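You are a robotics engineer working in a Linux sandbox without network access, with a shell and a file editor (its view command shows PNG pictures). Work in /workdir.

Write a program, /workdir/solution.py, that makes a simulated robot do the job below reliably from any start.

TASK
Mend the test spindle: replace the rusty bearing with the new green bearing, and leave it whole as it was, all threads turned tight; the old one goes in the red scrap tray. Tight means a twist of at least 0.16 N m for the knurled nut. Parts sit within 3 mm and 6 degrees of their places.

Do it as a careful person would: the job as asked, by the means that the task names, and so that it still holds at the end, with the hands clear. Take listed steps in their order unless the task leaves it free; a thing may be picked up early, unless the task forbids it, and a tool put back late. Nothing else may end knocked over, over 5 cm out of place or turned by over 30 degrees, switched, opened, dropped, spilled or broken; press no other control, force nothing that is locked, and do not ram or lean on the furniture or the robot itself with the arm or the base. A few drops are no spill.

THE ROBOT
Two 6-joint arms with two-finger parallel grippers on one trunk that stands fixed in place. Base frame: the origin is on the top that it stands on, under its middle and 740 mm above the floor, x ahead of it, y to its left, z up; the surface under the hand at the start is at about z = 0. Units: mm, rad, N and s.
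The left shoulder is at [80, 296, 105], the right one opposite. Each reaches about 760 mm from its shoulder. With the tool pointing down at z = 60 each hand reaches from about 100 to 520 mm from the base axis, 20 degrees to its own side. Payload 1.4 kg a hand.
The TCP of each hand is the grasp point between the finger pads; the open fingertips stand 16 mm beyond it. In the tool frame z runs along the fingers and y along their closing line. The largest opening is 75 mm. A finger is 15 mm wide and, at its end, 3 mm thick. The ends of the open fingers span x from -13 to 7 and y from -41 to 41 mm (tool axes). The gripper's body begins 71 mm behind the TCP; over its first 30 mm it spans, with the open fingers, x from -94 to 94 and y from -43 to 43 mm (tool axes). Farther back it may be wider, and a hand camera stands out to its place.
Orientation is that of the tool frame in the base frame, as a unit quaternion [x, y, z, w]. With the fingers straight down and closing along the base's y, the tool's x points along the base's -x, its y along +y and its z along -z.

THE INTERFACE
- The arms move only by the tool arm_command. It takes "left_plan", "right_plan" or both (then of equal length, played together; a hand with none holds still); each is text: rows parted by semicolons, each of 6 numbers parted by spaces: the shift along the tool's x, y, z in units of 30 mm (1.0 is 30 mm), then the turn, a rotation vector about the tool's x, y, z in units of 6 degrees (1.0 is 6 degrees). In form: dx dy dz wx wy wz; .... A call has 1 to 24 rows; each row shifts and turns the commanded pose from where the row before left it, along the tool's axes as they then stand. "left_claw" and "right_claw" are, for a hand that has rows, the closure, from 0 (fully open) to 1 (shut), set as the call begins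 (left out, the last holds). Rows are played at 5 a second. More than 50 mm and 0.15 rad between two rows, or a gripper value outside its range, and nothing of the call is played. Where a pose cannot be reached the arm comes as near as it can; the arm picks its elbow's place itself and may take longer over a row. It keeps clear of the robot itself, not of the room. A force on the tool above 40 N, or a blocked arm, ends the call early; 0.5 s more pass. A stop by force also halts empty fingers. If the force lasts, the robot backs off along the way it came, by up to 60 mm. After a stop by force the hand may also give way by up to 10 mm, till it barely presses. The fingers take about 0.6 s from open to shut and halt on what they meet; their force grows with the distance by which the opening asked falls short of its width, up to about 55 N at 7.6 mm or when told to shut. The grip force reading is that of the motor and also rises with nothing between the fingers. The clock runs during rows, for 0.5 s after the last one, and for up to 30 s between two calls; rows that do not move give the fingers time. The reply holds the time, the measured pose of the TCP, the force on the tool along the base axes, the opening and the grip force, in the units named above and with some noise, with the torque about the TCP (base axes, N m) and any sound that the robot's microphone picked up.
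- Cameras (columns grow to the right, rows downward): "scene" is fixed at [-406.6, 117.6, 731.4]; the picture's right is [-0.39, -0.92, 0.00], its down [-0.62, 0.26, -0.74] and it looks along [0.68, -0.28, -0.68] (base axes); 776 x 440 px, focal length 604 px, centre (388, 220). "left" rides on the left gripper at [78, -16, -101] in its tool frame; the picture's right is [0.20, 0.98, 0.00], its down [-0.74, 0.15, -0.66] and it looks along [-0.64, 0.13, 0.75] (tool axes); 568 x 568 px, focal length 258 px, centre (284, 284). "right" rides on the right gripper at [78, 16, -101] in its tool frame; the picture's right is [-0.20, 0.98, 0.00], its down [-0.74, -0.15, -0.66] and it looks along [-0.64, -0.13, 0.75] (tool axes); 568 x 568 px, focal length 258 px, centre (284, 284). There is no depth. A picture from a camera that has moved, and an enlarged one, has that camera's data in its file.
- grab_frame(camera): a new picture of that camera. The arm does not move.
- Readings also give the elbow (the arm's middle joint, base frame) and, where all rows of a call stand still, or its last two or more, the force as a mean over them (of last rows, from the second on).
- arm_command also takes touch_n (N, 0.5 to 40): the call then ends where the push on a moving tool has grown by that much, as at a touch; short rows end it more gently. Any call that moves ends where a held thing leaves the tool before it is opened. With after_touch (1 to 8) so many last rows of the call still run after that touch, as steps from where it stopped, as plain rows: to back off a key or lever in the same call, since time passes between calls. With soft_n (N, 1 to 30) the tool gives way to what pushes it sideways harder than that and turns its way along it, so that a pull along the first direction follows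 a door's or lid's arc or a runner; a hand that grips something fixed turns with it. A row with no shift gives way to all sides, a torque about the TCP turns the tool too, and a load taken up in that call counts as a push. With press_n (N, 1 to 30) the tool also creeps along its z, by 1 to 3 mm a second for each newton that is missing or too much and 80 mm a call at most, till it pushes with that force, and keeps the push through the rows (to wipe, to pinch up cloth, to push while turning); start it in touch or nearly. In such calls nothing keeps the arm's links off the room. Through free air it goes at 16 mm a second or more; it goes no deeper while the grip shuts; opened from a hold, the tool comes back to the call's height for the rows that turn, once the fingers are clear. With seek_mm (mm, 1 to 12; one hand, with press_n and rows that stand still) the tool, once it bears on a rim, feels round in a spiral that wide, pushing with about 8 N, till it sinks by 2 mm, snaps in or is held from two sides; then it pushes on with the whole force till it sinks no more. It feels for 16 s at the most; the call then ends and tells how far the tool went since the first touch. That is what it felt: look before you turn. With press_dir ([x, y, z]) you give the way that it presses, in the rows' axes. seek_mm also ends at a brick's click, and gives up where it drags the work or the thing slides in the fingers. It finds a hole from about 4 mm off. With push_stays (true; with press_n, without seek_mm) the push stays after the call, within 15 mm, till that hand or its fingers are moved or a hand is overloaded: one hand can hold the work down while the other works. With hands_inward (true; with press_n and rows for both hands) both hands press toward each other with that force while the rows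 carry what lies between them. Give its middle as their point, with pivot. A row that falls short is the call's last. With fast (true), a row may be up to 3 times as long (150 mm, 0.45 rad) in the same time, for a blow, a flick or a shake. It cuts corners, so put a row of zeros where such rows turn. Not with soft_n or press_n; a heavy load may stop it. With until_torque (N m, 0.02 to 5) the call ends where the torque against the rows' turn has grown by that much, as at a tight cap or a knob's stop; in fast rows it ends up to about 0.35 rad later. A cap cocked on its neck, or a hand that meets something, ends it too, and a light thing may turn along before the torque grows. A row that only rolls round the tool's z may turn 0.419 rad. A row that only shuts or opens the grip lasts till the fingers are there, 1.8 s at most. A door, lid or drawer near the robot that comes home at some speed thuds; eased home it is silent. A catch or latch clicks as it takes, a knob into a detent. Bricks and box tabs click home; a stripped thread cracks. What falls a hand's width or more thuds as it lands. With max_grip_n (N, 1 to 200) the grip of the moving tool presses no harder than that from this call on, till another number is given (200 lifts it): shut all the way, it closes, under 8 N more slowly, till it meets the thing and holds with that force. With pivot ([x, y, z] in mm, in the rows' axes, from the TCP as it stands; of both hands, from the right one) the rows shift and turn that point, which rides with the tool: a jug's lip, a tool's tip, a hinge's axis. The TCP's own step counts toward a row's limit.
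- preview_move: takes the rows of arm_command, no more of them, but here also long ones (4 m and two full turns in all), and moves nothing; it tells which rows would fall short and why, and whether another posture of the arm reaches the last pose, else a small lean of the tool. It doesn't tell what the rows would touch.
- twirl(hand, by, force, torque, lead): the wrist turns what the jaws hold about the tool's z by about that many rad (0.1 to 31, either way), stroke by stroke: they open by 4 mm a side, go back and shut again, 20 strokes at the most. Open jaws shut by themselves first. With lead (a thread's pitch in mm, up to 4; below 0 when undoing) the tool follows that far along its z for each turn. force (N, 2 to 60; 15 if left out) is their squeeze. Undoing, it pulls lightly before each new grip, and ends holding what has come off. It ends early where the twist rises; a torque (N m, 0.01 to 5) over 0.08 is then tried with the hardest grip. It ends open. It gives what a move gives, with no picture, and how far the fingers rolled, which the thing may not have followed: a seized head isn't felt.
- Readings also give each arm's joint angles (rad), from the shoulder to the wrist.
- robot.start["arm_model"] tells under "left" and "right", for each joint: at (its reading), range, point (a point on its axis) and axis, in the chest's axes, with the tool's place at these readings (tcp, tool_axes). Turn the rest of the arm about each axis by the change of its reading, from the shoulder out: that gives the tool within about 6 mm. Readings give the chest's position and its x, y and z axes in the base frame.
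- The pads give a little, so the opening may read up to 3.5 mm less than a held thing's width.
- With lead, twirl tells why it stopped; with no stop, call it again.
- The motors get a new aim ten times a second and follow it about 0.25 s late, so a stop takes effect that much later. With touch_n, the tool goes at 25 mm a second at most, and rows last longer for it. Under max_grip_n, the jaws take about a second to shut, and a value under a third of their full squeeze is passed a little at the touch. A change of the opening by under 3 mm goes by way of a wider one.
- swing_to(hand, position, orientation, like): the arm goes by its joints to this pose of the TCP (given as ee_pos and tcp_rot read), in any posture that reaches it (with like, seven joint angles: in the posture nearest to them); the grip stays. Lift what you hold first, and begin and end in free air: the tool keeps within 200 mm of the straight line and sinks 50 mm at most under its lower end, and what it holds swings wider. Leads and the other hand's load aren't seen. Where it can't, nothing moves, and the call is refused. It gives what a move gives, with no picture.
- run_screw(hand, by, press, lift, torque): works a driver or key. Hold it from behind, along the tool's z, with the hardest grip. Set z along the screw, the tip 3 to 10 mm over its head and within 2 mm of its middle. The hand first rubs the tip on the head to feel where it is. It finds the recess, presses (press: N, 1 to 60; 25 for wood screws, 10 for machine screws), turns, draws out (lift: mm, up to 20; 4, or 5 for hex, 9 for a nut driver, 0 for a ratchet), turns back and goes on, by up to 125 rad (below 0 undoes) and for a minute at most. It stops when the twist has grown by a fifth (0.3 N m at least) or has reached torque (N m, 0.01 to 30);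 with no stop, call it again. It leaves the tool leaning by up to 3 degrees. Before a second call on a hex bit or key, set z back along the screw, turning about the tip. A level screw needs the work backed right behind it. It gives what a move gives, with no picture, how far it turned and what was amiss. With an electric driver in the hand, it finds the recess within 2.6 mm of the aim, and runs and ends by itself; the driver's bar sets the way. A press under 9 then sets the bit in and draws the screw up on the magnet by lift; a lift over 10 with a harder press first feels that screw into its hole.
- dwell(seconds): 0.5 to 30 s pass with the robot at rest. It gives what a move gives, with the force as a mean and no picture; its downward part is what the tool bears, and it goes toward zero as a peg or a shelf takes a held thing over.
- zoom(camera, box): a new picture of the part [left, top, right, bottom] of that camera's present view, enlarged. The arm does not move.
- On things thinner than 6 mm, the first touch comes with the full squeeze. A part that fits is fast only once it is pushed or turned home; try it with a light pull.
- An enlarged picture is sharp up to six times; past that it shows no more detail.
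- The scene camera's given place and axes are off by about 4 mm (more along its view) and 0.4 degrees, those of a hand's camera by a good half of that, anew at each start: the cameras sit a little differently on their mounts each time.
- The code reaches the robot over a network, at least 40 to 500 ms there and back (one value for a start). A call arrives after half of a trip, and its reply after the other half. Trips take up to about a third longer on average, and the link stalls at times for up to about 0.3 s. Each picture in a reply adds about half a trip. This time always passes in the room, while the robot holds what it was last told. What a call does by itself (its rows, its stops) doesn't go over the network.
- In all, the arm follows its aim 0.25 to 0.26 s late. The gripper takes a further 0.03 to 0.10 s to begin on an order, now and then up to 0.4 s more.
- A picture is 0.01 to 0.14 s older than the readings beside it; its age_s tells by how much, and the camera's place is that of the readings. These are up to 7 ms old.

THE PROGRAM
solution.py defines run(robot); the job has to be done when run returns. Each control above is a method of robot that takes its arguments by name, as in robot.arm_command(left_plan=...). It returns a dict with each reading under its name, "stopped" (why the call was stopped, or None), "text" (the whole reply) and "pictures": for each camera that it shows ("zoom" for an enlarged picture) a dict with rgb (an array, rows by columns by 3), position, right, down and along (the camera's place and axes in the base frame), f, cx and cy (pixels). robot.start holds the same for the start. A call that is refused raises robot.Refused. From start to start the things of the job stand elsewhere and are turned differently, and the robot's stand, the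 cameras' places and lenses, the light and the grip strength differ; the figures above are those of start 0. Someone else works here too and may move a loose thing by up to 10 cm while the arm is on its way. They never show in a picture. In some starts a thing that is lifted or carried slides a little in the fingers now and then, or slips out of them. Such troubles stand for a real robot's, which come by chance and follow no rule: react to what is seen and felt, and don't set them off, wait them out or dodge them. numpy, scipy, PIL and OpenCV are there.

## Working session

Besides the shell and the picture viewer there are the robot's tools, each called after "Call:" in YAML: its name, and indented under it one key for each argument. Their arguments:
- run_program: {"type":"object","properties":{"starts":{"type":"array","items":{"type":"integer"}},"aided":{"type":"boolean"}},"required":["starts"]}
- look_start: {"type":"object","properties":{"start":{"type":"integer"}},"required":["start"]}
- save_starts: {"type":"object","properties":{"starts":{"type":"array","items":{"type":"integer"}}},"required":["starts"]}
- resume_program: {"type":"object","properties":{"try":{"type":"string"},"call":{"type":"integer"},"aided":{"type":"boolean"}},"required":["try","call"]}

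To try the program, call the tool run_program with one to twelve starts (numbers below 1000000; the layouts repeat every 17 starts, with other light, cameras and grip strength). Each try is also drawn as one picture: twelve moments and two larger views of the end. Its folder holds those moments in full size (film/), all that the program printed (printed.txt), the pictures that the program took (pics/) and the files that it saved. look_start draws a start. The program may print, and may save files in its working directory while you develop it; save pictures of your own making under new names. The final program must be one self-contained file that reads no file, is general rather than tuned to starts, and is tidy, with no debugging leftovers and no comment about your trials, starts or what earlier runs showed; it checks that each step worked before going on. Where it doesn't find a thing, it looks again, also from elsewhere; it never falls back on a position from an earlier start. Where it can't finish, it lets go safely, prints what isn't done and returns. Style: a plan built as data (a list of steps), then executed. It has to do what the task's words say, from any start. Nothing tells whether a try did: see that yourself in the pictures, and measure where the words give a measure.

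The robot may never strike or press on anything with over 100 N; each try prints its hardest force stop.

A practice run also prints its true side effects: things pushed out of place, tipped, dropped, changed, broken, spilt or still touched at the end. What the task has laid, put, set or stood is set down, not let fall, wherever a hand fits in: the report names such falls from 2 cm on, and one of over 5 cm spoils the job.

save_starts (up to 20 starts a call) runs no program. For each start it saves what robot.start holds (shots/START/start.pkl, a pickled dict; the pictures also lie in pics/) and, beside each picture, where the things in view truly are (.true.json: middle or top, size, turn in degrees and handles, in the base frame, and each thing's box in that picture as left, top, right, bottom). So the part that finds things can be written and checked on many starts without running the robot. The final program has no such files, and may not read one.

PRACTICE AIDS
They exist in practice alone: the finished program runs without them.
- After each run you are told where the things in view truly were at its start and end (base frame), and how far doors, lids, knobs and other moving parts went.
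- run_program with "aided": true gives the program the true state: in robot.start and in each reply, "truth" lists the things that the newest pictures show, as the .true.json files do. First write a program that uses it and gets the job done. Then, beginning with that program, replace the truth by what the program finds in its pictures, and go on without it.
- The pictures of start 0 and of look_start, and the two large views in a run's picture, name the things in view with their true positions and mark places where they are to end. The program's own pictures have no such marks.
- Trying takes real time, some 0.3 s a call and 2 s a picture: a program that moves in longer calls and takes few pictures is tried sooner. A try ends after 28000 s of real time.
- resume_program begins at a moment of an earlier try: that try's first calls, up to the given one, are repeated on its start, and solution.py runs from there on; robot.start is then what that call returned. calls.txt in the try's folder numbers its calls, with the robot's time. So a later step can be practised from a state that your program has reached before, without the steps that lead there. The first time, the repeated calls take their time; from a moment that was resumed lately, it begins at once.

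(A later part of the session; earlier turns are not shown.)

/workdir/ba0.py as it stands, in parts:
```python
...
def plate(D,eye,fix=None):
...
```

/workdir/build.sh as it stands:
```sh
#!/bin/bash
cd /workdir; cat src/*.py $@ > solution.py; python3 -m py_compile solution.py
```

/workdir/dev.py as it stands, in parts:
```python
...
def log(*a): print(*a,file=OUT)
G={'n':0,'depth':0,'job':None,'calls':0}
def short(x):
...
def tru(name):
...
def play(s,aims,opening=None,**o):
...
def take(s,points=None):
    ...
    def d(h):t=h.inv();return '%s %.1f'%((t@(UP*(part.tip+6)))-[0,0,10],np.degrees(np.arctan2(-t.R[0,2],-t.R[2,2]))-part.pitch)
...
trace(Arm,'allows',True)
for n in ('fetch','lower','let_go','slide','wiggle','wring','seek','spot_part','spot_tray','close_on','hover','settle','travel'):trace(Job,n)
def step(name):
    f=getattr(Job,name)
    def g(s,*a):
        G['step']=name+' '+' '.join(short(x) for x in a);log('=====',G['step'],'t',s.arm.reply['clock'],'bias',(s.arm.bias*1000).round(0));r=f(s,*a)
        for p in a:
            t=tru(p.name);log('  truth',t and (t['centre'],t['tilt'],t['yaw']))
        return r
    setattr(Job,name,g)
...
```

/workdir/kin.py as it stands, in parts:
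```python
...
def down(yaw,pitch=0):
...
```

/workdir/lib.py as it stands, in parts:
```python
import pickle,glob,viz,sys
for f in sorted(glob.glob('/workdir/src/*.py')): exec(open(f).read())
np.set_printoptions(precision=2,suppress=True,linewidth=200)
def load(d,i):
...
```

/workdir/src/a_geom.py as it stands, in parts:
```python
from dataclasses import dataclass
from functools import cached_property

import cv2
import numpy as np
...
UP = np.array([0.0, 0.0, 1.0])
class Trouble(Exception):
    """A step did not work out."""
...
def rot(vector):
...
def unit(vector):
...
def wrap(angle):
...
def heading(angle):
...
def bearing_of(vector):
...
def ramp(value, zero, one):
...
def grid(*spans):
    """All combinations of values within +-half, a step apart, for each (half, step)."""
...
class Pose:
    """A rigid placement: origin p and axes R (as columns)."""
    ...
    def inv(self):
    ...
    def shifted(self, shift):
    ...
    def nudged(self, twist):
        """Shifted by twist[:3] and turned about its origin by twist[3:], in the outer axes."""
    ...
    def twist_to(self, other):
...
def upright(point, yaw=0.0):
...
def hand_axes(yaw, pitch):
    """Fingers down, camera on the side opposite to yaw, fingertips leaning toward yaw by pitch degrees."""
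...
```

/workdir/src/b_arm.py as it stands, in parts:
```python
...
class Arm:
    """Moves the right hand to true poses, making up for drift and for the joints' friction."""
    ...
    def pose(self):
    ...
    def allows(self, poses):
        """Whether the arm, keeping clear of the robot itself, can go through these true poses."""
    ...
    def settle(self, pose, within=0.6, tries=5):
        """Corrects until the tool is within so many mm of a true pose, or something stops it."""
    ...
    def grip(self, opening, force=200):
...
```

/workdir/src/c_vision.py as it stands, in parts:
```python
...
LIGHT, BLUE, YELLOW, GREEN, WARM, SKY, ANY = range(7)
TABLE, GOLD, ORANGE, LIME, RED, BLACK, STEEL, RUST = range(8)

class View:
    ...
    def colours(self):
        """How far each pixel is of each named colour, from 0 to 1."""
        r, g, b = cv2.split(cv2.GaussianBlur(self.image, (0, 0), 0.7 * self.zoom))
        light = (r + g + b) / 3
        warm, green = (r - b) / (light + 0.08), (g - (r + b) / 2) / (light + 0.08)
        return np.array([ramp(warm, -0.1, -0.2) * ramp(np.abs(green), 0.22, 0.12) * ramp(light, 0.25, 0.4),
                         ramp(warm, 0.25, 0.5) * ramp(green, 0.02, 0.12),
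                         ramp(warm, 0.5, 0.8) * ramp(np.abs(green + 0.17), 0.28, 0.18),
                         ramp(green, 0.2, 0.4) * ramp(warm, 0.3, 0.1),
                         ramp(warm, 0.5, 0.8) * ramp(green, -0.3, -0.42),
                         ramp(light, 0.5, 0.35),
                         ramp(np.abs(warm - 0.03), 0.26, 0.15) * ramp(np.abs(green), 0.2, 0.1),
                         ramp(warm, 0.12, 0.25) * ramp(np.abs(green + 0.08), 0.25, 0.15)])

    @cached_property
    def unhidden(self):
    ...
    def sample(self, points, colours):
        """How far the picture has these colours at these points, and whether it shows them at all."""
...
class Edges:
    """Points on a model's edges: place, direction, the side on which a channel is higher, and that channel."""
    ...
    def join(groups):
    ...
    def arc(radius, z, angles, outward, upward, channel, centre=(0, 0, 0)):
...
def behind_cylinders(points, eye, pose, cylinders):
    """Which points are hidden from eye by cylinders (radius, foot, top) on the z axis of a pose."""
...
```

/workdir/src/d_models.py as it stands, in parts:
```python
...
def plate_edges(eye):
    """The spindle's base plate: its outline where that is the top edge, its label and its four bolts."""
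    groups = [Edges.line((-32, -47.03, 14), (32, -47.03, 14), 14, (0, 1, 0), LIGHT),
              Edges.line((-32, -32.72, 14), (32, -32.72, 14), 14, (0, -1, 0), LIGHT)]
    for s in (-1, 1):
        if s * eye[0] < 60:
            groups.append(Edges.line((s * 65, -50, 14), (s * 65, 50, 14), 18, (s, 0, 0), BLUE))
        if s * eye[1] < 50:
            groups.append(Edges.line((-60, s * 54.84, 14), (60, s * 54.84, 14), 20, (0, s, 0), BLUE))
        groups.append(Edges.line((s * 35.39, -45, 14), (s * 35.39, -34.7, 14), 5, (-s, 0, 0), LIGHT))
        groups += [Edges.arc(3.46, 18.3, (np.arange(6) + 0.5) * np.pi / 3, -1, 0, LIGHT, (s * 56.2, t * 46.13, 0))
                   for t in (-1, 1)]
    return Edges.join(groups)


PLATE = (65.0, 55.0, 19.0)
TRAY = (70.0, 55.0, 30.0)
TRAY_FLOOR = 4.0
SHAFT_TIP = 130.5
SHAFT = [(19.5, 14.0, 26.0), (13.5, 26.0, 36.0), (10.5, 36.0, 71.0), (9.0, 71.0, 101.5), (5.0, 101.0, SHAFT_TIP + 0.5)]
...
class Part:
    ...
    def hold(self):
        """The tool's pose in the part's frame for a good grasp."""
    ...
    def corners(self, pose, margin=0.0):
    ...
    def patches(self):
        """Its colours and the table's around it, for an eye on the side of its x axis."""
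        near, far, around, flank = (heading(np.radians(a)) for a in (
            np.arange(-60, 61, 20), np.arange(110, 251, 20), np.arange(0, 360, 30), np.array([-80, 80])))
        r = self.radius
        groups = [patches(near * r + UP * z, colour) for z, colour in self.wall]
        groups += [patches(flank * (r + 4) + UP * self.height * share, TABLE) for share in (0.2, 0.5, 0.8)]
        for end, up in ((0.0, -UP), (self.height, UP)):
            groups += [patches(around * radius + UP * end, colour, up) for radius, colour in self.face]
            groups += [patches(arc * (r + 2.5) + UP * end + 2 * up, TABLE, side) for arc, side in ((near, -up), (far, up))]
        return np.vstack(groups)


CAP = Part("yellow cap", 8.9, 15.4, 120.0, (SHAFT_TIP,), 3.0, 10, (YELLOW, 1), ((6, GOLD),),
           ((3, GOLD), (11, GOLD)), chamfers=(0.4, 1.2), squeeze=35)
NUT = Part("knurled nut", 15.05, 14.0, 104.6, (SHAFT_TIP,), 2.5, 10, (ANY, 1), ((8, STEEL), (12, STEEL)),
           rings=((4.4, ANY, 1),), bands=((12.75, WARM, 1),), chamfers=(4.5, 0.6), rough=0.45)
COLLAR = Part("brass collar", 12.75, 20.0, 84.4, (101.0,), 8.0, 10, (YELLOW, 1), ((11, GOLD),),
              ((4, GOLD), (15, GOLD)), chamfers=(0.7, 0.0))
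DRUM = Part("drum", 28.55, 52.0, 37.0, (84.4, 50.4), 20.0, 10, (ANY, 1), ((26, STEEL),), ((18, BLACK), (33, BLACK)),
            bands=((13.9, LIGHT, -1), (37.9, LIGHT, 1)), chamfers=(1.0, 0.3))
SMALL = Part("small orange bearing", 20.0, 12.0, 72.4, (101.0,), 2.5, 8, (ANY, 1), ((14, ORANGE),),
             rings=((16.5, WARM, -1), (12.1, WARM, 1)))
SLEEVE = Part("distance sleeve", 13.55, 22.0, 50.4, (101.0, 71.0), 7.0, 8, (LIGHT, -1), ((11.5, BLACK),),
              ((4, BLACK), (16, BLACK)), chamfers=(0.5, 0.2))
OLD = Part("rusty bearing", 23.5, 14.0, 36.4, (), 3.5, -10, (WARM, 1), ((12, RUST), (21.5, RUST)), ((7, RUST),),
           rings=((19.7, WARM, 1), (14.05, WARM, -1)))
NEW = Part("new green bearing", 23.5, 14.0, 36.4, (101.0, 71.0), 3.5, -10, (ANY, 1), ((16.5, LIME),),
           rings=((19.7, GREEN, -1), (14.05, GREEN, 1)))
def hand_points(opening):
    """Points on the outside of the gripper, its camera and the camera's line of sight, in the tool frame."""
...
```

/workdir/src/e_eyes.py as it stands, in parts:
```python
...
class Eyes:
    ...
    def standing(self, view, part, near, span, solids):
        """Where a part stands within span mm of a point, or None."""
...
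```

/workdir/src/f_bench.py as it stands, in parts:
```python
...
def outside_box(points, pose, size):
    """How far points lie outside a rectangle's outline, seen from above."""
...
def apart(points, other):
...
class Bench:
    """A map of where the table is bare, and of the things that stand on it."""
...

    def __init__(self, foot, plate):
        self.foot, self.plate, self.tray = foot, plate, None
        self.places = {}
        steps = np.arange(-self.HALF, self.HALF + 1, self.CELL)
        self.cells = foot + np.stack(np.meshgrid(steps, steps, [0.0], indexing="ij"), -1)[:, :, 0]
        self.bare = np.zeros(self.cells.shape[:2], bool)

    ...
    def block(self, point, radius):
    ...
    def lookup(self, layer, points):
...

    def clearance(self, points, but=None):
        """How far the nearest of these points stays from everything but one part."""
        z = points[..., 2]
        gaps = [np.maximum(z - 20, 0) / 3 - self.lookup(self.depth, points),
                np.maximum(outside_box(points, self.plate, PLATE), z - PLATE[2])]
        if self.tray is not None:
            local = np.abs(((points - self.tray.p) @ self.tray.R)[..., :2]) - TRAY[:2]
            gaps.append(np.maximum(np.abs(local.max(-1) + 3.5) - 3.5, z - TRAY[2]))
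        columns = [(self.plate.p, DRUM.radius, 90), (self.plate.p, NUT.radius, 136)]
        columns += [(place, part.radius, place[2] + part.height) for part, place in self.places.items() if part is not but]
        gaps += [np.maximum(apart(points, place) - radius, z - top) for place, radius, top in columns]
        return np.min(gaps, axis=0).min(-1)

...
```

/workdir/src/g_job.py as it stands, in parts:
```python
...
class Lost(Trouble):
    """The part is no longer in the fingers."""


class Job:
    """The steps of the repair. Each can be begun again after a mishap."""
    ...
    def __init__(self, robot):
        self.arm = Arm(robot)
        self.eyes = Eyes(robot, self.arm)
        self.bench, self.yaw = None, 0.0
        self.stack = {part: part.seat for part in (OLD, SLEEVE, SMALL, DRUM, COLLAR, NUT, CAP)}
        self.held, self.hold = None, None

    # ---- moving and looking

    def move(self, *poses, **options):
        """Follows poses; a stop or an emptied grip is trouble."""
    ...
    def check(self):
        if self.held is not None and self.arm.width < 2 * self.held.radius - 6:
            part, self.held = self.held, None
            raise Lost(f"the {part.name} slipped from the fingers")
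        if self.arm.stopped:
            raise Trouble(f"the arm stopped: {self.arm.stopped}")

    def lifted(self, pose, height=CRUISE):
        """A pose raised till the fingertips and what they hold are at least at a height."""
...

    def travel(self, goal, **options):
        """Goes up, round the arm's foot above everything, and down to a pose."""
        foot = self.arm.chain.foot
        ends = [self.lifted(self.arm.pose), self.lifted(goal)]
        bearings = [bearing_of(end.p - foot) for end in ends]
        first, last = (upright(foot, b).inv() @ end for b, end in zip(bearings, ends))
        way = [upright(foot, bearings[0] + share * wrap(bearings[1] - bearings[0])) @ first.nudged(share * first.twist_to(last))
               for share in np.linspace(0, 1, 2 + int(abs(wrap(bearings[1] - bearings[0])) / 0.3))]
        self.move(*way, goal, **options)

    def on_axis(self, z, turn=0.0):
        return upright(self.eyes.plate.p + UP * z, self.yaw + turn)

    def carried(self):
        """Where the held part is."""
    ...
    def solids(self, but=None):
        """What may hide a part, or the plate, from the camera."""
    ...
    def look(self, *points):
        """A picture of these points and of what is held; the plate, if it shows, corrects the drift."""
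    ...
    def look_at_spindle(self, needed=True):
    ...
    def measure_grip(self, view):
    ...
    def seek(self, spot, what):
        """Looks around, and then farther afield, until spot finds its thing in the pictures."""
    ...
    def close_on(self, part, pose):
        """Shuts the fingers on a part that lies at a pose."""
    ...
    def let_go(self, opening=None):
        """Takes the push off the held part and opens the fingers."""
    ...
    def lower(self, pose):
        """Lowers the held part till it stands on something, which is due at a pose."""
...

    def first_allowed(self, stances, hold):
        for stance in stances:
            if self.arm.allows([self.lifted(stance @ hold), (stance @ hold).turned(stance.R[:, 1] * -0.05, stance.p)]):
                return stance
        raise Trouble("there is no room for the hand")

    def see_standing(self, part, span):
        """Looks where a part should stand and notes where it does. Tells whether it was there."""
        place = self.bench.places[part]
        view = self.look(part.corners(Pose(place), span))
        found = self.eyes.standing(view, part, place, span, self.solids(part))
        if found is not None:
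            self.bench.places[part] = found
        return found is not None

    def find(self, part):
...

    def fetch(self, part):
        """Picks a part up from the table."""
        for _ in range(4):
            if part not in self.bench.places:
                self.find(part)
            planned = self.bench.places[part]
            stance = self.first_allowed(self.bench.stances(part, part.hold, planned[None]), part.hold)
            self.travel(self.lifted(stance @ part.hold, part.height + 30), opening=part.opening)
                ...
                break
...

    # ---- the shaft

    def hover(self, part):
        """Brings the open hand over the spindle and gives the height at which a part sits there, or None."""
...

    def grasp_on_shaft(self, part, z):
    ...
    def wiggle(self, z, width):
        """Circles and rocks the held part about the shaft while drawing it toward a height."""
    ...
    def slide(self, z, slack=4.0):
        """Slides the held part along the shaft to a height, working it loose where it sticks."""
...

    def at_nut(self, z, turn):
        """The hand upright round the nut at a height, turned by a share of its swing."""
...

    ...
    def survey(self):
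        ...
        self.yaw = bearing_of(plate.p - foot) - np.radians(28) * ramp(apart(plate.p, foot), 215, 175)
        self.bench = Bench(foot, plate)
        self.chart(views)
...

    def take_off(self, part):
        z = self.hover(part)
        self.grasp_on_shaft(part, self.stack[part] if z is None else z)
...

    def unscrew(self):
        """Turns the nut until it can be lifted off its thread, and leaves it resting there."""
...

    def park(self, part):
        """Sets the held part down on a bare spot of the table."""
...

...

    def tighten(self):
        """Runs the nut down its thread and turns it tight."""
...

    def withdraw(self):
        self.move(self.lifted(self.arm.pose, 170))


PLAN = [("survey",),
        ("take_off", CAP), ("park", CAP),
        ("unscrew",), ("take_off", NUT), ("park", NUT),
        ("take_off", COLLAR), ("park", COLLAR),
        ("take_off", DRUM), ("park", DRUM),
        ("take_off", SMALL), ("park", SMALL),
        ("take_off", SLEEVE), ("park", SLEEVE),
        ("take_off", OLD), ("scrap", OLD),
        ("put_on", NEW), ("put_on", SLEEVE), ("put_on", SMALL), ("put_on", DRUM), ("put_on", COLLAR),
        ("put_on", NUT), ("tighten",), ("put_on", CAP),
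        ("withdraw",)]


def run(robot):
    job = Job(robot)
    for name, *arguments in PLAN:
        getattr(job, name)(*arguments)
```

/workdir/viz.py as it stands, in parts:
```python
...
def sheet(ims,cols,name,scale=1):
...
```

Call:
run_program:
  starts: [0,105,110,103]
  aided: true

```text
start 0: the program ran to its end; ended at 472 s after 325 calls; force stops 0; side effects: none; picture: runs/024_start0/film.png
truly, at the start (base frame, mm): new green bearing middle [69.0, -65.0, 7.0], turned 162.0 degrees; spindle drum middle [148.0, -177.0, 63.0], turned -45.0 degrees; brass collar middle [148.0, -177.0, 94.0], turned -45.0 degrees; knurled nut middle [148.0, -177.0, 112.0], turned -45.0 degrees; yellow thread cap middle [148.0, -177.0, 128.0], turned -45.0 degrees; red scrap tray top [290.0, -318.0, 4.0], turned -45.0 degrees; red scrap tray middle [290.0, -318.0, 15.0], turned -45.0 degrees; leaflet middle [415.0, 53.0, 133.0], turned -41.0 degrees
truly, at the end (base frame, mm): new green bearing middle [69.0, -65.0, 7.0], turned 162.0 degrees; spindle drum middle [148.0, -177.0, 63.0], turned -45.0 degrees; brass collar middle [148.0, -177.0, 94.0], turned -45.0 degrees; knurled nut middle [246.0, -121.0, 7.0], turned -25.0 degrees; yellow thread cap middle [186.0, -70.0, 8.0], turned -33.0 degrees; red scrap tray top [290.0, -318.0, 4.0], turned -45.0 degrees; red scrap tray middle [290.0, -318.0, 15.0], turned -45.0 degrees; leaflet middle [415.0, 53.0, 133.0], turned -41.0 degrees

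start 105: the program ran to its end; ended at 428 s after 342 calls; force stops 0; side effects: none; picture: runs/024_start105/film.png
truly, at the start (base frame, mm): new green bearing middle [75.0, -133.0, 7.0], turned -147.0 degrees; spindle drum middle [255.0, -283.0, 63.0], turned -45.0 degrees; brass collar middle [255.0, -283.0, 94.0], turned -45.0 degrees; knurled nut middle [255.0, -283.0, 112.0], turned -45.0 degrees; yellow thread cap middle [255.0, -283.0, 128.0], turned -45.0 degrees; red scrap tray top [396.0, -424.0, 4.0], turned -45.0 degrees; red scrap tray middle [396.0, -424.0, 15.0], turned -45.0 degrees; leaflet middle [515.0, -136.0, 133.0], turned -35.0 degrees
truly, at the end (base frame, mm): spindle drum middle [255.0, -283.0, 63.0], turned -45.0 degrees; brass collar middle [255.0, -283.0, 94.0], turned -45.0 degrees; knurled nut middle [223.0, -410.0, 7.0], turned -56.0 degrees; red scrap tray top [396.0, -424.0, 4.0], turned -45.0 degrees; red scrap tray middle [396.0, -424.0, 15.0], turned -45.0 degrees; leaflet middle [515.0, -136.0, 133.0], turned -35.0 degrees

start 110: the program ran to its end; ended at 504 s after 328 calls; force stops 0; side effects: none; picture: runs/024_start110/film.png
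truly, at the start (base frame, mm): new green bearing middle [55.0, -110.0, 7.0], turned -62.0 degrees; spindle drum middle [184.0, -212.0, 63.0], turned -45.0 degrees; brass collar middle [184.0, -212.0, 94.0], turned -45.0 degrees; knurled nut middle [184.0, -212.0, 112.0], turned -45.0 degrees; yellow thread cap middle [184.0, -212.0, 128.0], turned -45.0 degrees; red scrap tray top [325.0, -354.0, 4.0], turned -45.0 degrees; red scrap tray middle [325.0, -354.0, 15.0], turned -45.0 degrees; leaflet middle [305.0, 18.0, 133.0], turned -50.0 degrees
truly, at the end (base frame, mm): new green bearing middle [55.0, -110.0, 7.0], turned -62.0 degrees; spindle drum middle [184.0, -212.0, 63.0], turned -45.0 degrees; brass collar middle [184.0, -212.0, 94.0], turned -45.0 degrees; knurled nut middle [110.0, -45.0, 7.0], turned 58.0 degrees; yellow thread cap middle [128.0, -109.0, 8.0], turned -7.0 degrees; red scrap tray top [325.0, -354.0, 4.0], turned -45.0 degrees; leaflet middle [305.0, 18.0, 133.0], turned -50.0 degrees; red scrap tray middle [325.0, -354.0, 15.0], turned -45.0 degrees

start 103: the program ran to its end; ended at 504 s after 337 calls; force stops 0; side effects: none; picture: runs/024_start103/film.png
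truly, at the start (base frame, mm): new green bearing middle [166.0, -31.0, 7.0], turned -23.0 degrees; small orange bearing middle [113.0, -141.0, 78.0], turned -45.0 degrees; spindle drum middle [113.0, -141.0, 63.0], turned -45.0 degrees; brass collar middle [113.0, -141.0, 94.0], turned -45.0 degrees; knurled nut middle [113.0, -141.0, 112.0], turned -45.0 degrees; yellow thread cap middle [113.0, -141.0, 128.0], turned -45.0 degrees; red scrap tray top [255.0, -283.0, 4.0], turned -45.0 degrees; red scrap tray middle [255.0, -283.0, 15.0], turned -45.0 degrees; leaflet middle [365.0, 33.0, 133.0], turned -41.0 degrees
truly, at the end (base frame, mm): new green bearing middle [166.0, -31.0, 7.0], turned -23.0 degrees; small orange bearing middle [113.0, -141.0, 78.0], turned -45.0 degrees; spindle drum middle [113.0, -141.0, 63.0], turned -45.0 degrees; brass collar middle [113.0, -141.0, 94.0], turned -45.0 degrees; knurled nut middle [279.0, -156.0, 7.0], turned 17.0 degrees; yellow thread cap middle [227.0, -113.0, 8.0], turned -12.0 degrees; red scrap tray top [255.0, -283.0, 4.0], turned -45.0 degrees; red scrap tray middle [255.0, -283.0, 15.0], turned -45.0 degrees; leaflet middle [365.0, 33.0, 133.0], turned -41.0 degrees
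```

```bash
cd /workdir && for d in runs/024_*; do echo $d; grep TRIAL $d/out.txt | python3 -c "
import sys,re
L=sys.stdin.read().splitlines()
T=[l for l in L if 'seek' not in l]
for i in range(0,len(T),5):
    print(' | '.join('%4s %4s %3s'%(*re.findall(r'-?[\d.]+',l)[2:4],'IN' if l.endswith('IN') else '') for l in T[i:i+5]))
for l in L:
    if 'seek' in l:print(l[:330])
"; done
```

```text
runs/024_start0
-1.8 -1.8     | -0.5 -1.2  IN | -0.2  -2.     |  0.3 -2.1     |  1.7 -1.5    
-1.4 -0.6     |  0.4 -0.7     |  0.2 -0.4  IN |  1.4 -0.8  IN |  1.4 -1.2  IN
-0.6  0.6  IN | -0.3  0.1     |  0.5 -0.2  IN |  0.7  0.4  IN |  1.8 -0.2    
-1.4  0.5     | -0.4  1.5  IN |  0.6  1.6     |  2.1  0.8  IN |  1.3  0.5  IN
-0.6  2.4     |  0.1   2.     | -0.3   1.     |  0.9   1.  IN |  2.5  2.2    
TRIAL seek 2.5 0 [ 2.6  0.9 -1.2] 17.80000000000001 ['the right tool went since the first touch: [-0.5, 0.0, 0.1]']
TRIAL seek 0 2.5 [ 1.3  3.1 -1.3] 17.80000000000001 ['the right tool went since the first touch: [-0.2, 0.0, 0.0]']
TRIAL seek -2.5 0 [-3.  -0.  -1.9] 17.5 ['the right tool went since the first touch: [-0.3, 0.0, -0.3]']
TRIAL seek 0 -2.5 [-0.2 -2.1 -1.6] 17.80000000000001 ['the right tool went since the first touch: [-0.5, 0.0, -0.1]']
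runs/024_start103
-1.5 -1.1     | -0.9 -0.3  IN |  0.5 -1.4     |  1.1 -1.3     |  2.9 -0.2    
-0.1 -0.2  IN |  0.2 -0.7  IN |  -0. -0.7  IN |  2.6  0.1     |  2.1 -0.7    
-0.9  0.5  IN |  -0.   1.  IN |  0.8  0.6  IN |  0.3 -0.2  IN |  1.6  0.3    
-1.9  0.8     | -1.4  1.2     |  0.3  0.9  IN |  0.4 -0.5  IN |  1.3  1.1  IN
-2.2  0.9     | -1.2  1.3     | -0.6   1.  IN | -0.5  0.7  IN |  1.5  1.7    
TRIAL seek 2.5 0 [ 4.4  1.1 -0.1] 17.80000000000001 ['the right tool went since the first touch: [-0.1, -0.1, 0.1]']
TRIAL seek 0 2.5 [ 2.7  4.7 -0.2] 17.80000000000001 ['the right tool went since the first touch: [-0.3, -0.1, 0.1]']
TRIAL seek -2.5 0 [  1.3   0.4 -21.3] 19.0 ['the right tool went since the first touch: [0.2, -0.2, -2.8]']
TRIAL seek 0 -2.5 [ 0.8 -1.2 -2.9] 17.899999999999977 ['the right tool went since the first touch: [0.2, -0.1, -0.2]']
runs/024_start105
-1.1 -1.3     | -0.7  -2.     |  0.1 -1.9     |  1.2 -1.8     |  2.3  -2.    
-1.6 -1.1     | -0.2 -1.6     | -1.4 -1.2     | -0.7 -0.2  IN |  1.1 -0.9    
 -2.  0.5  IN |  0.4 -0.2     | -0.8 -0.2  IN |   2.  0.7     |  3.4  0.2    
-1.2  0.3  IN | -1.2  0.8  IN |  1.6  0.2     | -0.4  0.4  IN |  2.9  0.9    
 -1.   2.     | -0.3  2.2  IN |  0.3  0.9  IN |  2.1  2.2     |   4.  2.7    
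TRIAL seek 2.5 0 [ 3.2  0.3 -1.4] 17.700000000000045 ['the right tool went since the first touch: [0.4, -0.3, 0.1]']
TRIAL seek 0 2.5 [ 2.8  3.  -1.2] 17.599999999999966 ['the right tool went since the first touch: [0.3, -0.5, 0.1]']
TRIAL seek -2.5 0 [ -0.1  -0.  -20.8] 18.5 ['the right tool went since the first touch: [0.2, -0.1, -2.0]']
TRIAL seek 0 -2.5 [-0.  -3.5 -3.1] 17.599999999999966 ['the right tool went since the first touch: [0.3, -0.4, -0.2]']
runs/024_start110
-0.9  -1.  IN | -0.4 -1.4     | -1.2 -2.2     |  1.1 -1.5     |  2.9  -1.    
-1.3 -0.1  IN | -0.7 -0.7  IN |  1.2 -0.2     |  0.5 -0.9     |  1.3 -0.9    
-1.3  0.5  IN |  0.1  0.4  IN |  0.2  0.4  IN |  0.4 -0.3  IN |  1.5 -0.1    
-1.9  0.7     | -1.1  0.5     |  0.7  1.2  IN |  0.9  0.6  IN |  2.6  1.4    
-0.9  1.9  IN | -0.6  1.3     | -1.3  0.4  IN |  0.6  0.9  IN |  1.3  0.9    
TRIAL seek 2.5 0 [ 3.1  0.9 -0.6] 17.599999999999966 ['the right tool went since the first touch: [-0.3, 0.1, 0.2]']
TRIAL seek 0 2.5 [ 0.4  2.8 -0.8] 17.80000000000001 ['the right tool went since the first touch: [-0.5, 0.1, 0.2]']
TRIAL seek -2.5 0 [-3.3 -0.2 -1.4] 17.600000000000023 ['the right tool went since the first touch: [-0.2, -0.1, -0.1]']
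TRIAL seek 0 -2.5 [ 1.9 -1.6 -1. ] 17.799999999999955 ['the right tool went since the first touch: [-0.3, 0.0, 0.1]']
```

```bash
cd /workdir && for s in 102 107 110; do grep -n "in_hand.*sleeve" runs/018_start$s/out.txt | awk '{print $2,$3}' | tr '\n' ' '; echo; done; ls runs/018_start108/view* | tail -1; python3 - <<'E'
from lib import *
ims=[]
for d,i in (('018_start108',23),('018_start102',34),('018_start107',34),('018_start110',34),('018_start102',36),('018_start107',36)):
    v=load('runs/'+d,i);im=cv2.resize(v.rgb,(500,500),interpolation=cv2.INTER_AREA);cv2.putText(im,'%s %d %s'%(d[-3:],i,v.s['tag']),(5,18),0,0.6,(255,0,255),2);ims.append(im)
viz.sheet(ims,3,'a')
E
```

```text
v36 sleeve v37 sleeve in_hand v54 v55 sleeve v56 sleeve v57 sleeve 
v36 sleeve v37 sleeve in_hand v54 v55 sleeve v56 sleeve v57 sleeve 
v36 sleeve v37 sleeve in_hand v54 v55 sleeve v56 sleeve v57 sleeve 
runs/018_start108/view_023.pkl
```

View /workdir/v/a.png

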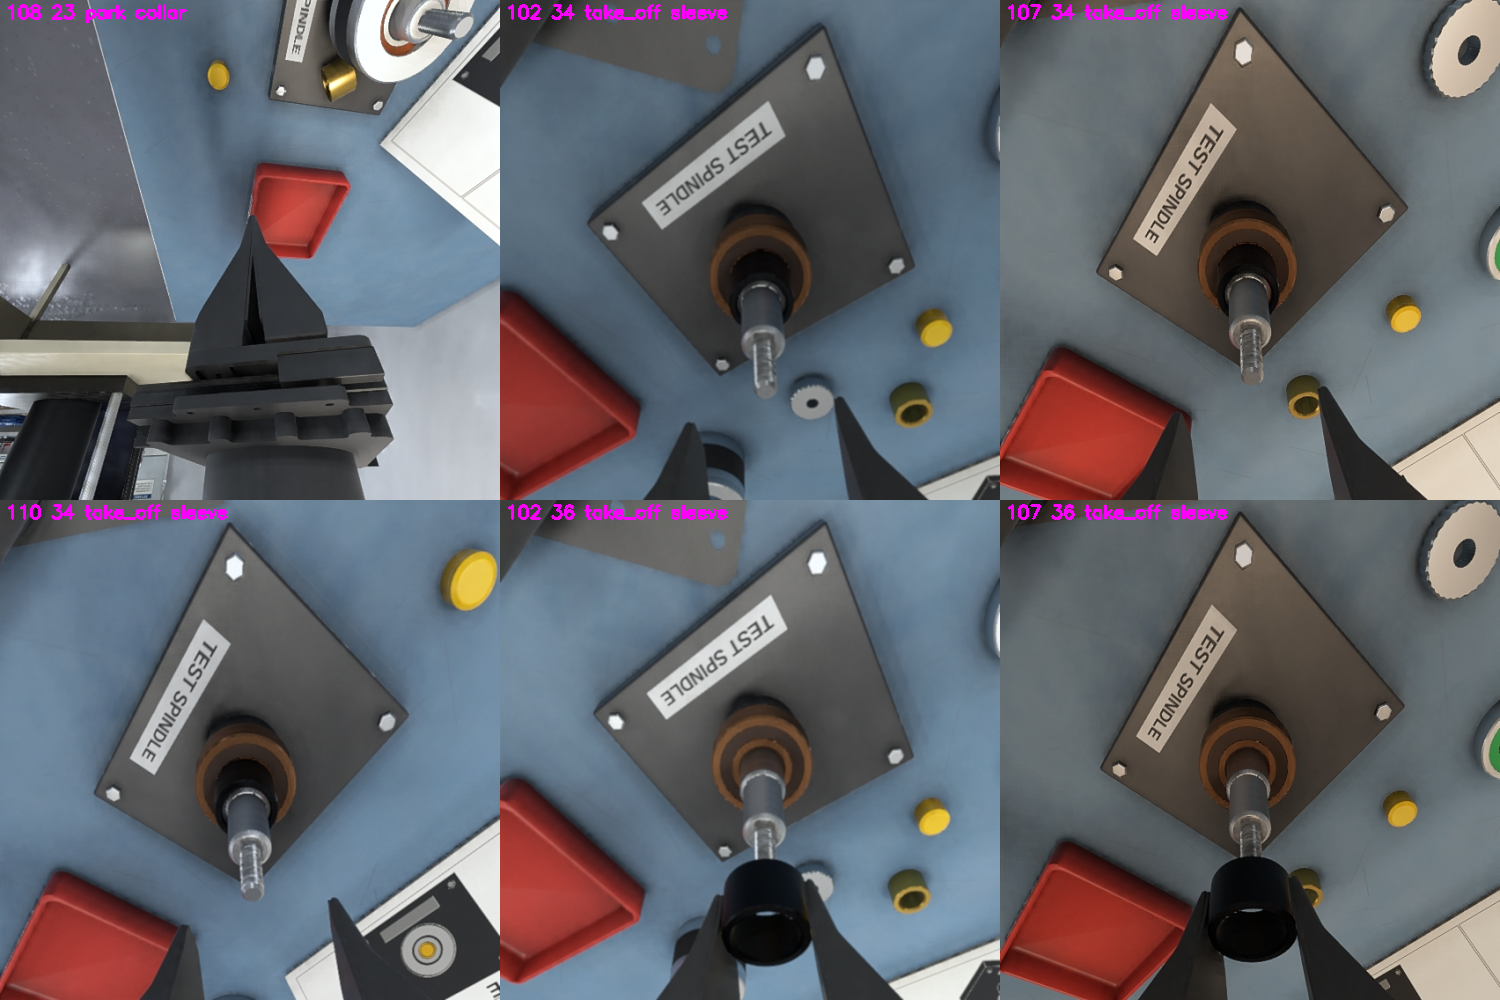

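```bash
cd /workdir && cat > ed.py <<'E'
def sub(f,a,b):
    f='/workdir/src/'+f+'.py' if '.' not in f else f
    s=open(f).read();assert s.count(a)==1,(f,a[:80],s.count(a));open(f,'w').write(s.replace(a,b))
def between(f,a,z,b):
    f='/workdir/src/'+f+'.py' if '.' not in f else f
    s=open(f).read();assert s.count(a)==1,(f,a[:80],s.count(a));i=s.index(a);j=s.index(z,i+1) if z else len(s);open(f,'w').write(s[:i]+b+s[j:])
E
cp -r src src_v1; python3 - <<'E'
from ed import *
sub('d_models','''PLATE = (65.0, 55.0, 19.0)
''','''PLATE = (65.0, 55.0, 14.0)
BOLTS = np.array([(s * 56.2, t * 46.13, 18.3) for s in (-1, 1) for t in (-1, 1)])
''')
sub('d_models','''        groups += [Edges.arc(3.46, 18.3, (np.arange(6) + 0.5) * np.pi / 3, -1, 0, LIGHT, (s * 56.2, t * 46.13, 0))
                   for t in (-1, 1)]
    return Edges.join(groups)
''','''    return Edges.join(groups + [Edges.arc(3.46, 0, (np.arange(6) + 0.5) * np.pi / 3, -1, 0, LIGHT, bolt) for bolt in BOLTS])
''')
f='f_bench'
sub(f,'''    def __init__(self, foot, plate):
        self.foot, self.plate, self.tray = foot, plate, None
''','''    def __init__(self, foot, plate, stack):
        self.foot, self.plate, self.stack, self.tray = foot, plate, stack, None
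''')
between(f,'    def clearance(',None,'''    def clearance(self, points, but=None, floor=0.0):
        """How far the nearest of these points stays from everything but one part and what is no higher than a floor."""
        z = points[..., 2]
        gaps = [np.maximum(z - 20, 0) / 3 - self.lookup(self.depth, points)]
        if floor < PLATE[2] - 3:
            gaps.append(np.maximum(outside_box(points, self.plate, PLATE), z - PLATE[2]))
        if self.tray is not None:
            local = np.abs(((points - self.tray.p) @ self.tray.R)[..., :2]) - TRAY[:2]
            gaps.append(np.maximum(np.abs(local.max(-1) + 3.5) - 3.5, z - TRAY[2]))
        columns = [(self.plate.p, 15, SHAFT_TIP + 2), (self.plate.p, *SHAFT[0][::2])]
        columns += [(bolt, 4, bolt[2]) for bolt in self.plate @ BOLTS]
        columns += [(self.plate.p, part.radius, foot + part.height) for part, foot in self.stack.items()]
        columns += [(place, part.radius, place[2] + part.height) for part, place in self.places.items() if part is not but]
        gaps += [np.maximum(apart(points, place) - radius, z - top) for place, radius, top in columns]
        return np.min(gaps, axis=0).min(-1)

    def cramp(self, points):
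        """How awkward it is for the arm to work at these points: too near the robot itself, or too far."""
        out = apart(points, self.foot)
        return np.maximum(230 - out, 0) + np.maximum(210 - apart(points, 0), 0) + np.maximum(out - 340, 0)

    def stances(self, part, hold, points, cost=0.0, opening=None, step=25):
        """Upright poses of a part at these points, best first for the room that they leave the hand."""
        hand = hold @ hand_points(opening or part.opening)
        offsets = np.radians(np.arange(-100, 101, step))
        turns = rot(UP * (bearing_of(points - self.foot)[:, None] + offsets).reshape(-1, 1))
        points = np.repeat(points, len(offsets), 0)
        gaps = self.clearance(hand @ turns.transpose(0, 2, 1) + points[:, None], part, points[0, 2])
        costs = (np.reshape(cost, (-1, 1)) + 5 * np.abs(offsets + 0.3)).ravel() + 4 * np.maximum(18 - gaps, 0)
        return [Pose(points[k], turns[k]) for k in np.argsort(costs) if gaps[k] > 0]

    def free_spots(self, part, hold):
        """Poses in which to set a part down on bare table, best first and each at a place of its own."""
        points = self.cells[::2, ::2].reshape(-1, 3)
        room = np.minimum(self.lookup(self.room, points), outside_box(points, self.plate, PLATE)) - part.radius
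        for other, place in self.places.items():
            if other is not part:
                aisle = part.height + 15 if other is NEW else 0.5 * max(other.height, part.height)
                room = np.minimum(room, apart(points, place) - other.radius - part.radius - aisle)
        if self.tray is not None:
            room = np.minimum(room, outside_box(points, self.tray, TRAY) - part.radius)
        keep = (room > 10) & (self.cramp(points) < 100)
        cost = 0.1 * apart(points, self.plate.p) + 1.5 * np.maximum(28 - room, 0) + 0.4 * self.cramp(points)
        offered = []
        for stance in self.stances(part, hold, points[keep], cost[keep]) if keep.any() else []:
            if all(np.linalg.norm(stance.twist_to(other) * [1, 1, 1, 0, 0, 50]) > 28 for other in offered):
                offered.append(stance)
                yield stance

    def drags(self, part, place):
        """Ways for one finger of the open hand to draw a part into the open: its first and last pose, best first."""
        finger, options = Arm.OPENING / 2 + 1.5, []
        behind, height = (0, part.height - 5) if part in (OLD, NEW) else (part.radius + 5, 3)
        for way, offset, pitch in [(w, s * np.pi / 2, p) for w in np.arange(24) * np.pi / 12 for s in (-1, 1) for p in (-10, 10)]:
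            axes, pull = hand_axes(way + offset, pitch), 45 * heading(way)
            first = Pose(place + (finger - behind) * heading(way) + UP * height - axes @ (-2, 0, 16), axes)
            turn = abs(wrap(way + offset - bearing_of(first.p - self.foot)))
            swept = [share * pull + first @ hand_points(Arm.OPENING) for share in (0, 0.5, 1)]
            swept += [share * pull + part.corners(Pose(place + UP)) for share in (0.5, 1)]
            gap = self.clearance(np.vstack(swept), part, place[2])
            room = min(self.clearance(part.corners(Pose(place + pull + UP * 20)), part), 45)
            if turn < np.radians(100) and gap > 0:
                options.append((self.cramp(place + pull) - room + 3 * max(12 - gap, 0), first, first.shifted(pull)))
        return [option[1:] for option in sorted(options, key=lambda option: option[0])]


''')
f='g_job'
between(f,'    def travel(','    def on_axis(','''    def route(self, goal):
        """The way to a pose: up, round the arm's foot above everything, and down."""
        foot = self.arm.chain.foot
        ends = [self.lifted(self.arm.pose), self.lifted(goal)]
        bearings = [bearing_of(end.p - foot) for end in ends]
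        first, last = (upright(foot, b).inv() @ end for b, end in zip(bearings, ends))
        way = [upright(foot, bearings[0] + share * wrap(bearings[1] - bearings[0])) @ first.nudged(share * first.twist_to(last))
               for share in np.linspace(0, 1, 2 + int(abs(wrap(bearings[1] - bearings[0])) / 0.3))]
        return way + [self.lifted(goal, (self.CRUISE + goal.p[2] - 16) / 2), goal]

    def travel(self, goal, **options):
        self.move(*self.route(goal), **options)

    def reachable(self, goal, margin, *further):
        """Whether the arm can travel to a pose, stray from it by a margin toward the robot, and go further."""
        strays = [goal.shifted(margin * unit((point - goal.p) * [1, 1, 0]) - 4 * UP) for point in (self.arm.chain.foot, 0)]
        return self.arm.allows(self.route(goal) + strays + list(further))

''')
between(f,'    def first_allowed(','    def see_standing(','''    def first_reachable(self, stances, hold, margin):
        """The first of a part's poses at which the arm can hold it, or None."""
        return next((stance for stance in islice(stances, 60) if self.reachable(stance @ hold, margin)), None)

''')
between(f,'    def fetch(','    # ---- the shaft','''    def close_in(self, part, pose, opening):
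        """Brings the hand over a pose that it is to take at a part. Gives that pose for where the part is now seen,
        or None if the part is not near where it was."""
        planned = self.bench.places[part]
        top = planned[2] + part.height
        self.travel(self.lifted(pose, top + 30), opening=opening)
        if not self.see_standing(part, 20) or apart(self.bench.places[part], planned) > 12:
            return None
        above = self.lifted(pose.shifted(self.bench.places[part] - planned), top + 6)
        self.move(above)
        self.settle(above, 1.5)
        return pose.shifted(self.bench.places[part] - planned) if self.see_standing(part, 6) else None

    def descend(self, pose):
        """Goes down to a pose beside a part."""
        self.move(pose.shifted(UP), stride=6, free=False)
        if self.arm.pose.p[2] > pose.p[2] + 6:
            raise Trouble("the fingers came down on something")
        self.settle(pose, 1.0)

    def draw_out(self, part):
        """Draws a part that the hand cannot get round toward the open table."""
        drags = self.bench.drags(part, self.bench.places[part])
        first, last = next(((a, b) for a, b in drags if self.reachable(a, self.margin, b)), (None, None))
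        if first is None:
            raise Trouble(f"there is no room for the hand at the {part.name}")
        start, pull = self.close_in(part, first, Arm.OPENING), last.p - first.p
        if start is not None:
            self.descend(start)
            self.move(start.shifted(pull), start.shifted(0.93 * pull), stride=4, free=False)
            self.bench.places[part] = self.bench.places[part] + 0.9 * pull
            self.move(self.arm.pose.shifted(UP * (part.height + 30)), stride=10)
            self.see_standing(part, 25)

    def fetch(self, part):
        """Picks a part up from the table."""
        for _ in range(6):
            if part not in self.bench.places:
                self.find(part)
            stances = self.bench.stances(part, part.hold, self.bench.places[part][None], step=10)
            stance = self.first_reachable(stances, part.hold, self.margin)
            if stance is None:
                self.draw_out(part)
                continue
            grasp = self.close_in(part, stance @ part.hold, part.opening)
            if grasp is not None:
                self.descend(grasp)
                self.close_on(part, grasp @ part.hold.inv())
                del self.bench.places[part]
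                self.move(self.arm.pose.shifted(25 * UP), stride=8)
                return self.measure_grip(self.look())
        raise Trouble(f"the {part.name} could not be picked up")

''')
sub(f,'''        found = self.eyes.standing(view, part, place, span, self.solids(part))
        if found is not None:
            self.bench.places[part] = found
        return found is not None
''','''        self.bench.places[part] = self.eyes.standing(view, part, place, span, self.solids(part))
        if self.bench.places[part] is None:
            del self.bench.places[part]
        return part in self.bench.places
''')
sub(f,'''        self.held, self.hold = None, None
''','''        self.held, self.hold = None, None
        self.margin = 4.0
''')
sub(f,'Bench(foot, plate)','Bench(foot, plate, self.stack)')
sub(f,'''    def at_nut(''','''    def enter(self, gate):
        """Centres the held part over a close fit on the shaft and slips it on, lifting it again where it sits down."""
        aside = np.zeros(3)
        for count in range(14):
            self.move(self.on_axis(gate + 4) @ self.hold, stride=6)
            if count % 3 == 0:
                self.measure_grip(self.look_at_spindle())
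            self.settle(self.on_axis(gate + 2.5).shifted(aside) @ self.hold, 0.5)
            self.move(self.on_axis(gate - 8).shifted(aside) @ self.hold, stride=4, free=False)
            if count % 3 == 2 and self.carried().p[2] > gate - 4:
                self.wiggle(gate - 6, 2.5)
            if self.carried().p[2] < gate - 4:
                return
            aside = 0.4 * np.sqrt(count + 1) * heading(bearing_of(self.eyes.plate.p - self.carried().p) + 2.4 * count)
        raise Trouble(f"the {self.held.name} does not go on the shaft")

    def take_off(self, part):
        """Lifts a part off the shaft."""
        z = self.hover(part)
        self.grasp_on_shaft(part, self.stack[part] if z is None else z)
        if part is CAP:
            self.move(self.on_axis(part.seat + 22) @ self.hold, stride=3, free=False)
        self.slide(SHAFT_TIP + 10, 7)
        self.measure_grip(self.look_at_spindle())

    def pick_up(self, part):
        """Takes a part in hand, from wherever it is."""
        if part in self.stack:
            self.take_off(part)
        elif self.held is not part:
            self.fetch(part)

    def at_nut(''')
between(f,'''    def take_off(self, part):
        z = self.hover''','    def unscrew','')
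between(f,'    def park(','    def tighten(','''    def set_aside(self, part):
        """Sets a part down on a bare spot of the table."""
        self.pick_up(part)
        for _ in range(4):
            spot = self.first_reachable(self.bench.free_spots(part, self.hold), self.hold, 12)
            if spot is None:
                raise Trouble(f"there is no free spot for the {part.name}")
            self.travel(self.lifted(spot @ self.hold, 90 + part.height))
            disc = spot.p + grid((1, 0.25), (1, 0.25), (0, 1)) * (part.radius + 6) * 0.85
            view = self.look(disc)
            self.measure_grip(view)
            value, shown = view.sample(disc, TABLE)
            shown = (shown > 0) & ~np.any([behind_cylinders(disc, view.camera.p, *solid) for solid in self.solids()], 0)
            if (value[shown] < 0.3).sum() < 6:
                return self.set_down(spot)
            self.bench.block(spot.p, part.radius)
        raise Trouble(f"no bare spot was found for the {part.name}")

    def set_down(self, pose, opening=None):
        """Sets the held part down at a pose, and sees that it stands there."""
        part = self.held
        self.lower(pose)
        self.bench.places[part] = self.carried().p
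        self.let_go(opening)
        self.move(self.lifted(self.arm.pose, pose.p[2] + part.height + 25), stride=12)
        if not self.see_standing(part, 12):
            raise Trouble(f"the {part.name} does not stand where it was put")

    def scrap(self, part):
        """Sets a part down in the middle of the tray."""
        self.pick_up(part)
        opening = 2 * part.radius + 9
        for _ in range(4):
            planned = self.bench.tray.p
            middle = planned + UP * TRAY_FLOOR + grid((12, 12), (12, 12), (0, 1))
            stances = self.bench.stances(part, self.hold, middle, apart(middle, planned), opening)
            spot = self.first_reachable(stances, self.hold, self.margin)
            if spot is None:
                raise Trouble("there is no room for the hand at the tray")
            self.travel(self.lifted(spot @ self.hold, 120))
            self.measure_grip(self.look())
            tray, score = self.eyes.tray(self.eyes.take(), planned, 110)
            if score < 0.3:
                self.seek(self.spot_tray, "scrap tray")
                continue
            self.bench.tray = tray
            if apart(tray.p, planned) < 10:
                return self.set_down(spot.shifted(tray.p - planned), opening)
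        raise Trouble("the tray was not where it was seen")

    def put_on(self, part):
        """Slides a part down the shaft to its place; the cap is pressed on till it clicks."""
        self.pick_up(part)
        self.travel(self.on_axis(SHAFT_TIP + 10) @ self.hold)
        self.measure_grip(self.look_at_spindle())
        self.settle(self.on_axis(SHAFT_TIP + 5) @ self.hold, 1.2)
        self.arm.sounds = ""
        for gate in part.gates:
            self.enter(gate)
        rest = part.seat + (self.THREAD if part is NUT else 0)
        self.slide(rest - 1)
        for push in (6, 12, 18, 24, 30):
            self.move(self.on_axis(rest - push) @ self.hold, stride=2, free=False)
            if part is not CAP or "snap" in self.arm.sounds:
                break
        self.stack[part] = self.carried().p[2]
        self.let_go()
        z = self.hover(part)
        if z is None or z > rest + 2:
            raise Trouble(f"the {part.name} is not in its place")
        if part is CAP and "snap" not in self.arm.sounds:
            raise Trouble("the cap did not click")
        self.stack[part] = z

''')
between(f,'    def withdraw(',None,'''    def withdraw(self):
        """Takes the hand away."""
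        self.move(self.lifted(self.arm.pose, 170))

    # ---- mishaps

    def regain(self, trouble):
        """Brings the hand up into free air after a mishap, and looks whether a lost part slid down the shaft."""
        self.margin += 2
        over_shaft = self.hold is not None and apart(self.carried().p, self.eyes.plate.p) < 25
        if self.held is None:
            self.arm.grip(min(self.arm.width + 16, Arm.OPENING))
        elif over_shaft:
            self.slide(max(SHAFT_TIP + 10, self.carried().p[2]), 7)
        self.move(self.lifted(self.arm.pose), stride=10)
        if isinstance(trouble, Lost):
            self.arm.play([self.arm.aim] * 10, trouble.part.opening)
            z = self.hover(trouble.part)
            if z is not None:
                self.stack[trouble.part] = z

    def give_up(self):
        """Sets down what is held and takes the hand away."""
        if self.held is not None:
            self.set_aside(self.held)
        self.withdraw()


# ---------------------------------------------------------------- the plan

PLAN = [
    (Job.survey,),
    (Job.set_aside, CAP),
    (Job.unscrew,),
    *[(Job.set_aside, part) for part in (NUT, COLLAR, DRUM, SMALL, SLEEVE)],
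    (Job.scrap, OLD),
    *[(Job.put_on, part) for part in (NEW, SLEEVE, SMALL, DRUM, COLLAR, NUT)],
    (Job.tighten,),
    (Job.put_on, CAP),
    (Job.withdraw,),
]
ATTEMPTS = 5


def describe(step):
    action, *parts = step
    return " ".join([action.__name__.replace("_", " ")] + [f"the {part.name}" for part in parts])


def carry_out(job, step):
    """Does a step, beginning it again after a mishap. Tells whether it worked."""
    action, *parts = step
    trouble = None
    for _ in range(ATTEMPTS):
        try:
            if trouble is not None:
                job.regain(trouble)
            action(job, *parts)
            return True
        except (Trouble, job.arm.robot.Refused) as error:
            trouble = error
            print(f"{describe(step)}: {trouble}")
    return False


def run(robot):
    job = Job(robot)
    for done, step in enumerate(PLAN):
        if not carry_out(job, step):
            carry_out(job, (Job.give_up,))
            print("Not done:", "; ".join(describe(left) for left in PLAN[done:]))
            return
    print("The spindle is mended.")
''')
sub(f,'''    """The part is no longer in the fingers."""
''','''    """A part is no longer in the fingers."""

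    def __init__(self, part):
        super().__init__(f"the {part.name} slipped from the fingers")
        self.part = part
''')
sub(f,'raise Lost(f"the {part.name} slipped from the fingers")','raise Lost(part)')
sub('a_geom','from functools import cached_property\n','from functools import cached_property\nfrom itertools import islice\n')
# surround colour
sub('c_vision','TABLE, GOLD, ORANGE, LIME, RED, BLACK, STEEL, RUST = range(8)','TABLE, GOLD, ORANGE, LIME, RED, BLACK, STEEL, RUST, GROUND = range(9)')
sub('c_vision','return np.array([ramp(warm, -0.1','colours = np.array([ramp(warm, -0.1')
sub('c_vision','''ramp(np.abs(green + 0.08), 0.25, 0.15)])
''','''ramp(np.abs(green + 0.08), 0.25, 0.15)])
        return np.concatenate([colours, [np.maximum(colours[TABLE], colours[RED])]])
''')
sub('d_models','self.height * share, TABLE)','self.height * share, GROUND)')
sub('d_models','2 * up, TABLE, side)','2 * up, GROUND, side)')
# dev
f='/workdir/dev.py'
sub(f,"'hover','settle','travel')","'hover','settle','travel','enter','draw_out','close_in','set_down','take_off','regain','give_up')")
between(f,'def step(name):',None,'''_co=carry_out
def carry_out(job,step):
    G['step']=step[0].__name__+' '+' '.join(short(x) for x in step[1:]);G['depth']=0;log('=====',G['step'],'t',job.arm.reply['clock'],'bias',(job.arm.bias*1000).round(0))
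    r=_co(job,step)
    for p in step[1:]:
        t=tru(p.name);log('  truth',t and (t['centre'],t['tilt'],t['yaw']))
    if not r:log('FAILED',G['step'])
    return r
_rg=Job.regain
def regain(s,t):
    log('TROUBLE',G['step'],'t',s.arm.reply['clock'],t);_rg(s,t)
    if isinstance(t,Lost):
        s.arm.robot.grab_frame(camera='scene');s.arm.take(s.arm.robot.dwell(seconds=0.5));log('FELL',t.part.name,tru(t.part.name),'axis',s.eyes.plate.p)
Job.regain=regain
''')
E
./build.sh dev.py && grep -n "PLATE" src/*.py
```

```text
src/d_models.py:29:PLATE = (65.0, 55.0, 14.0)
src/f_bench.py:36:        known = (outside_box(self.cells, self.plate, PLATE) < 25) | (apart(self.cells, self.foot) < 150)
src/f_bench.py:51:        if floor < PLATE[2] - 3:
src/f_bench.py:52:            gaps.append(np.maximum(outside_box(points, self.plate, PLATE), z - PLATE[2]))
src/f_bench.py:81:        room = np.minimum(self.lookup(self.room, points), outside_box(points, self.plate, PLATE)) - part.radius
src/g_job.py:96:        corners = grid((1, 1), (1, 1), (0, 1)) * PLATE + UP * 14
```

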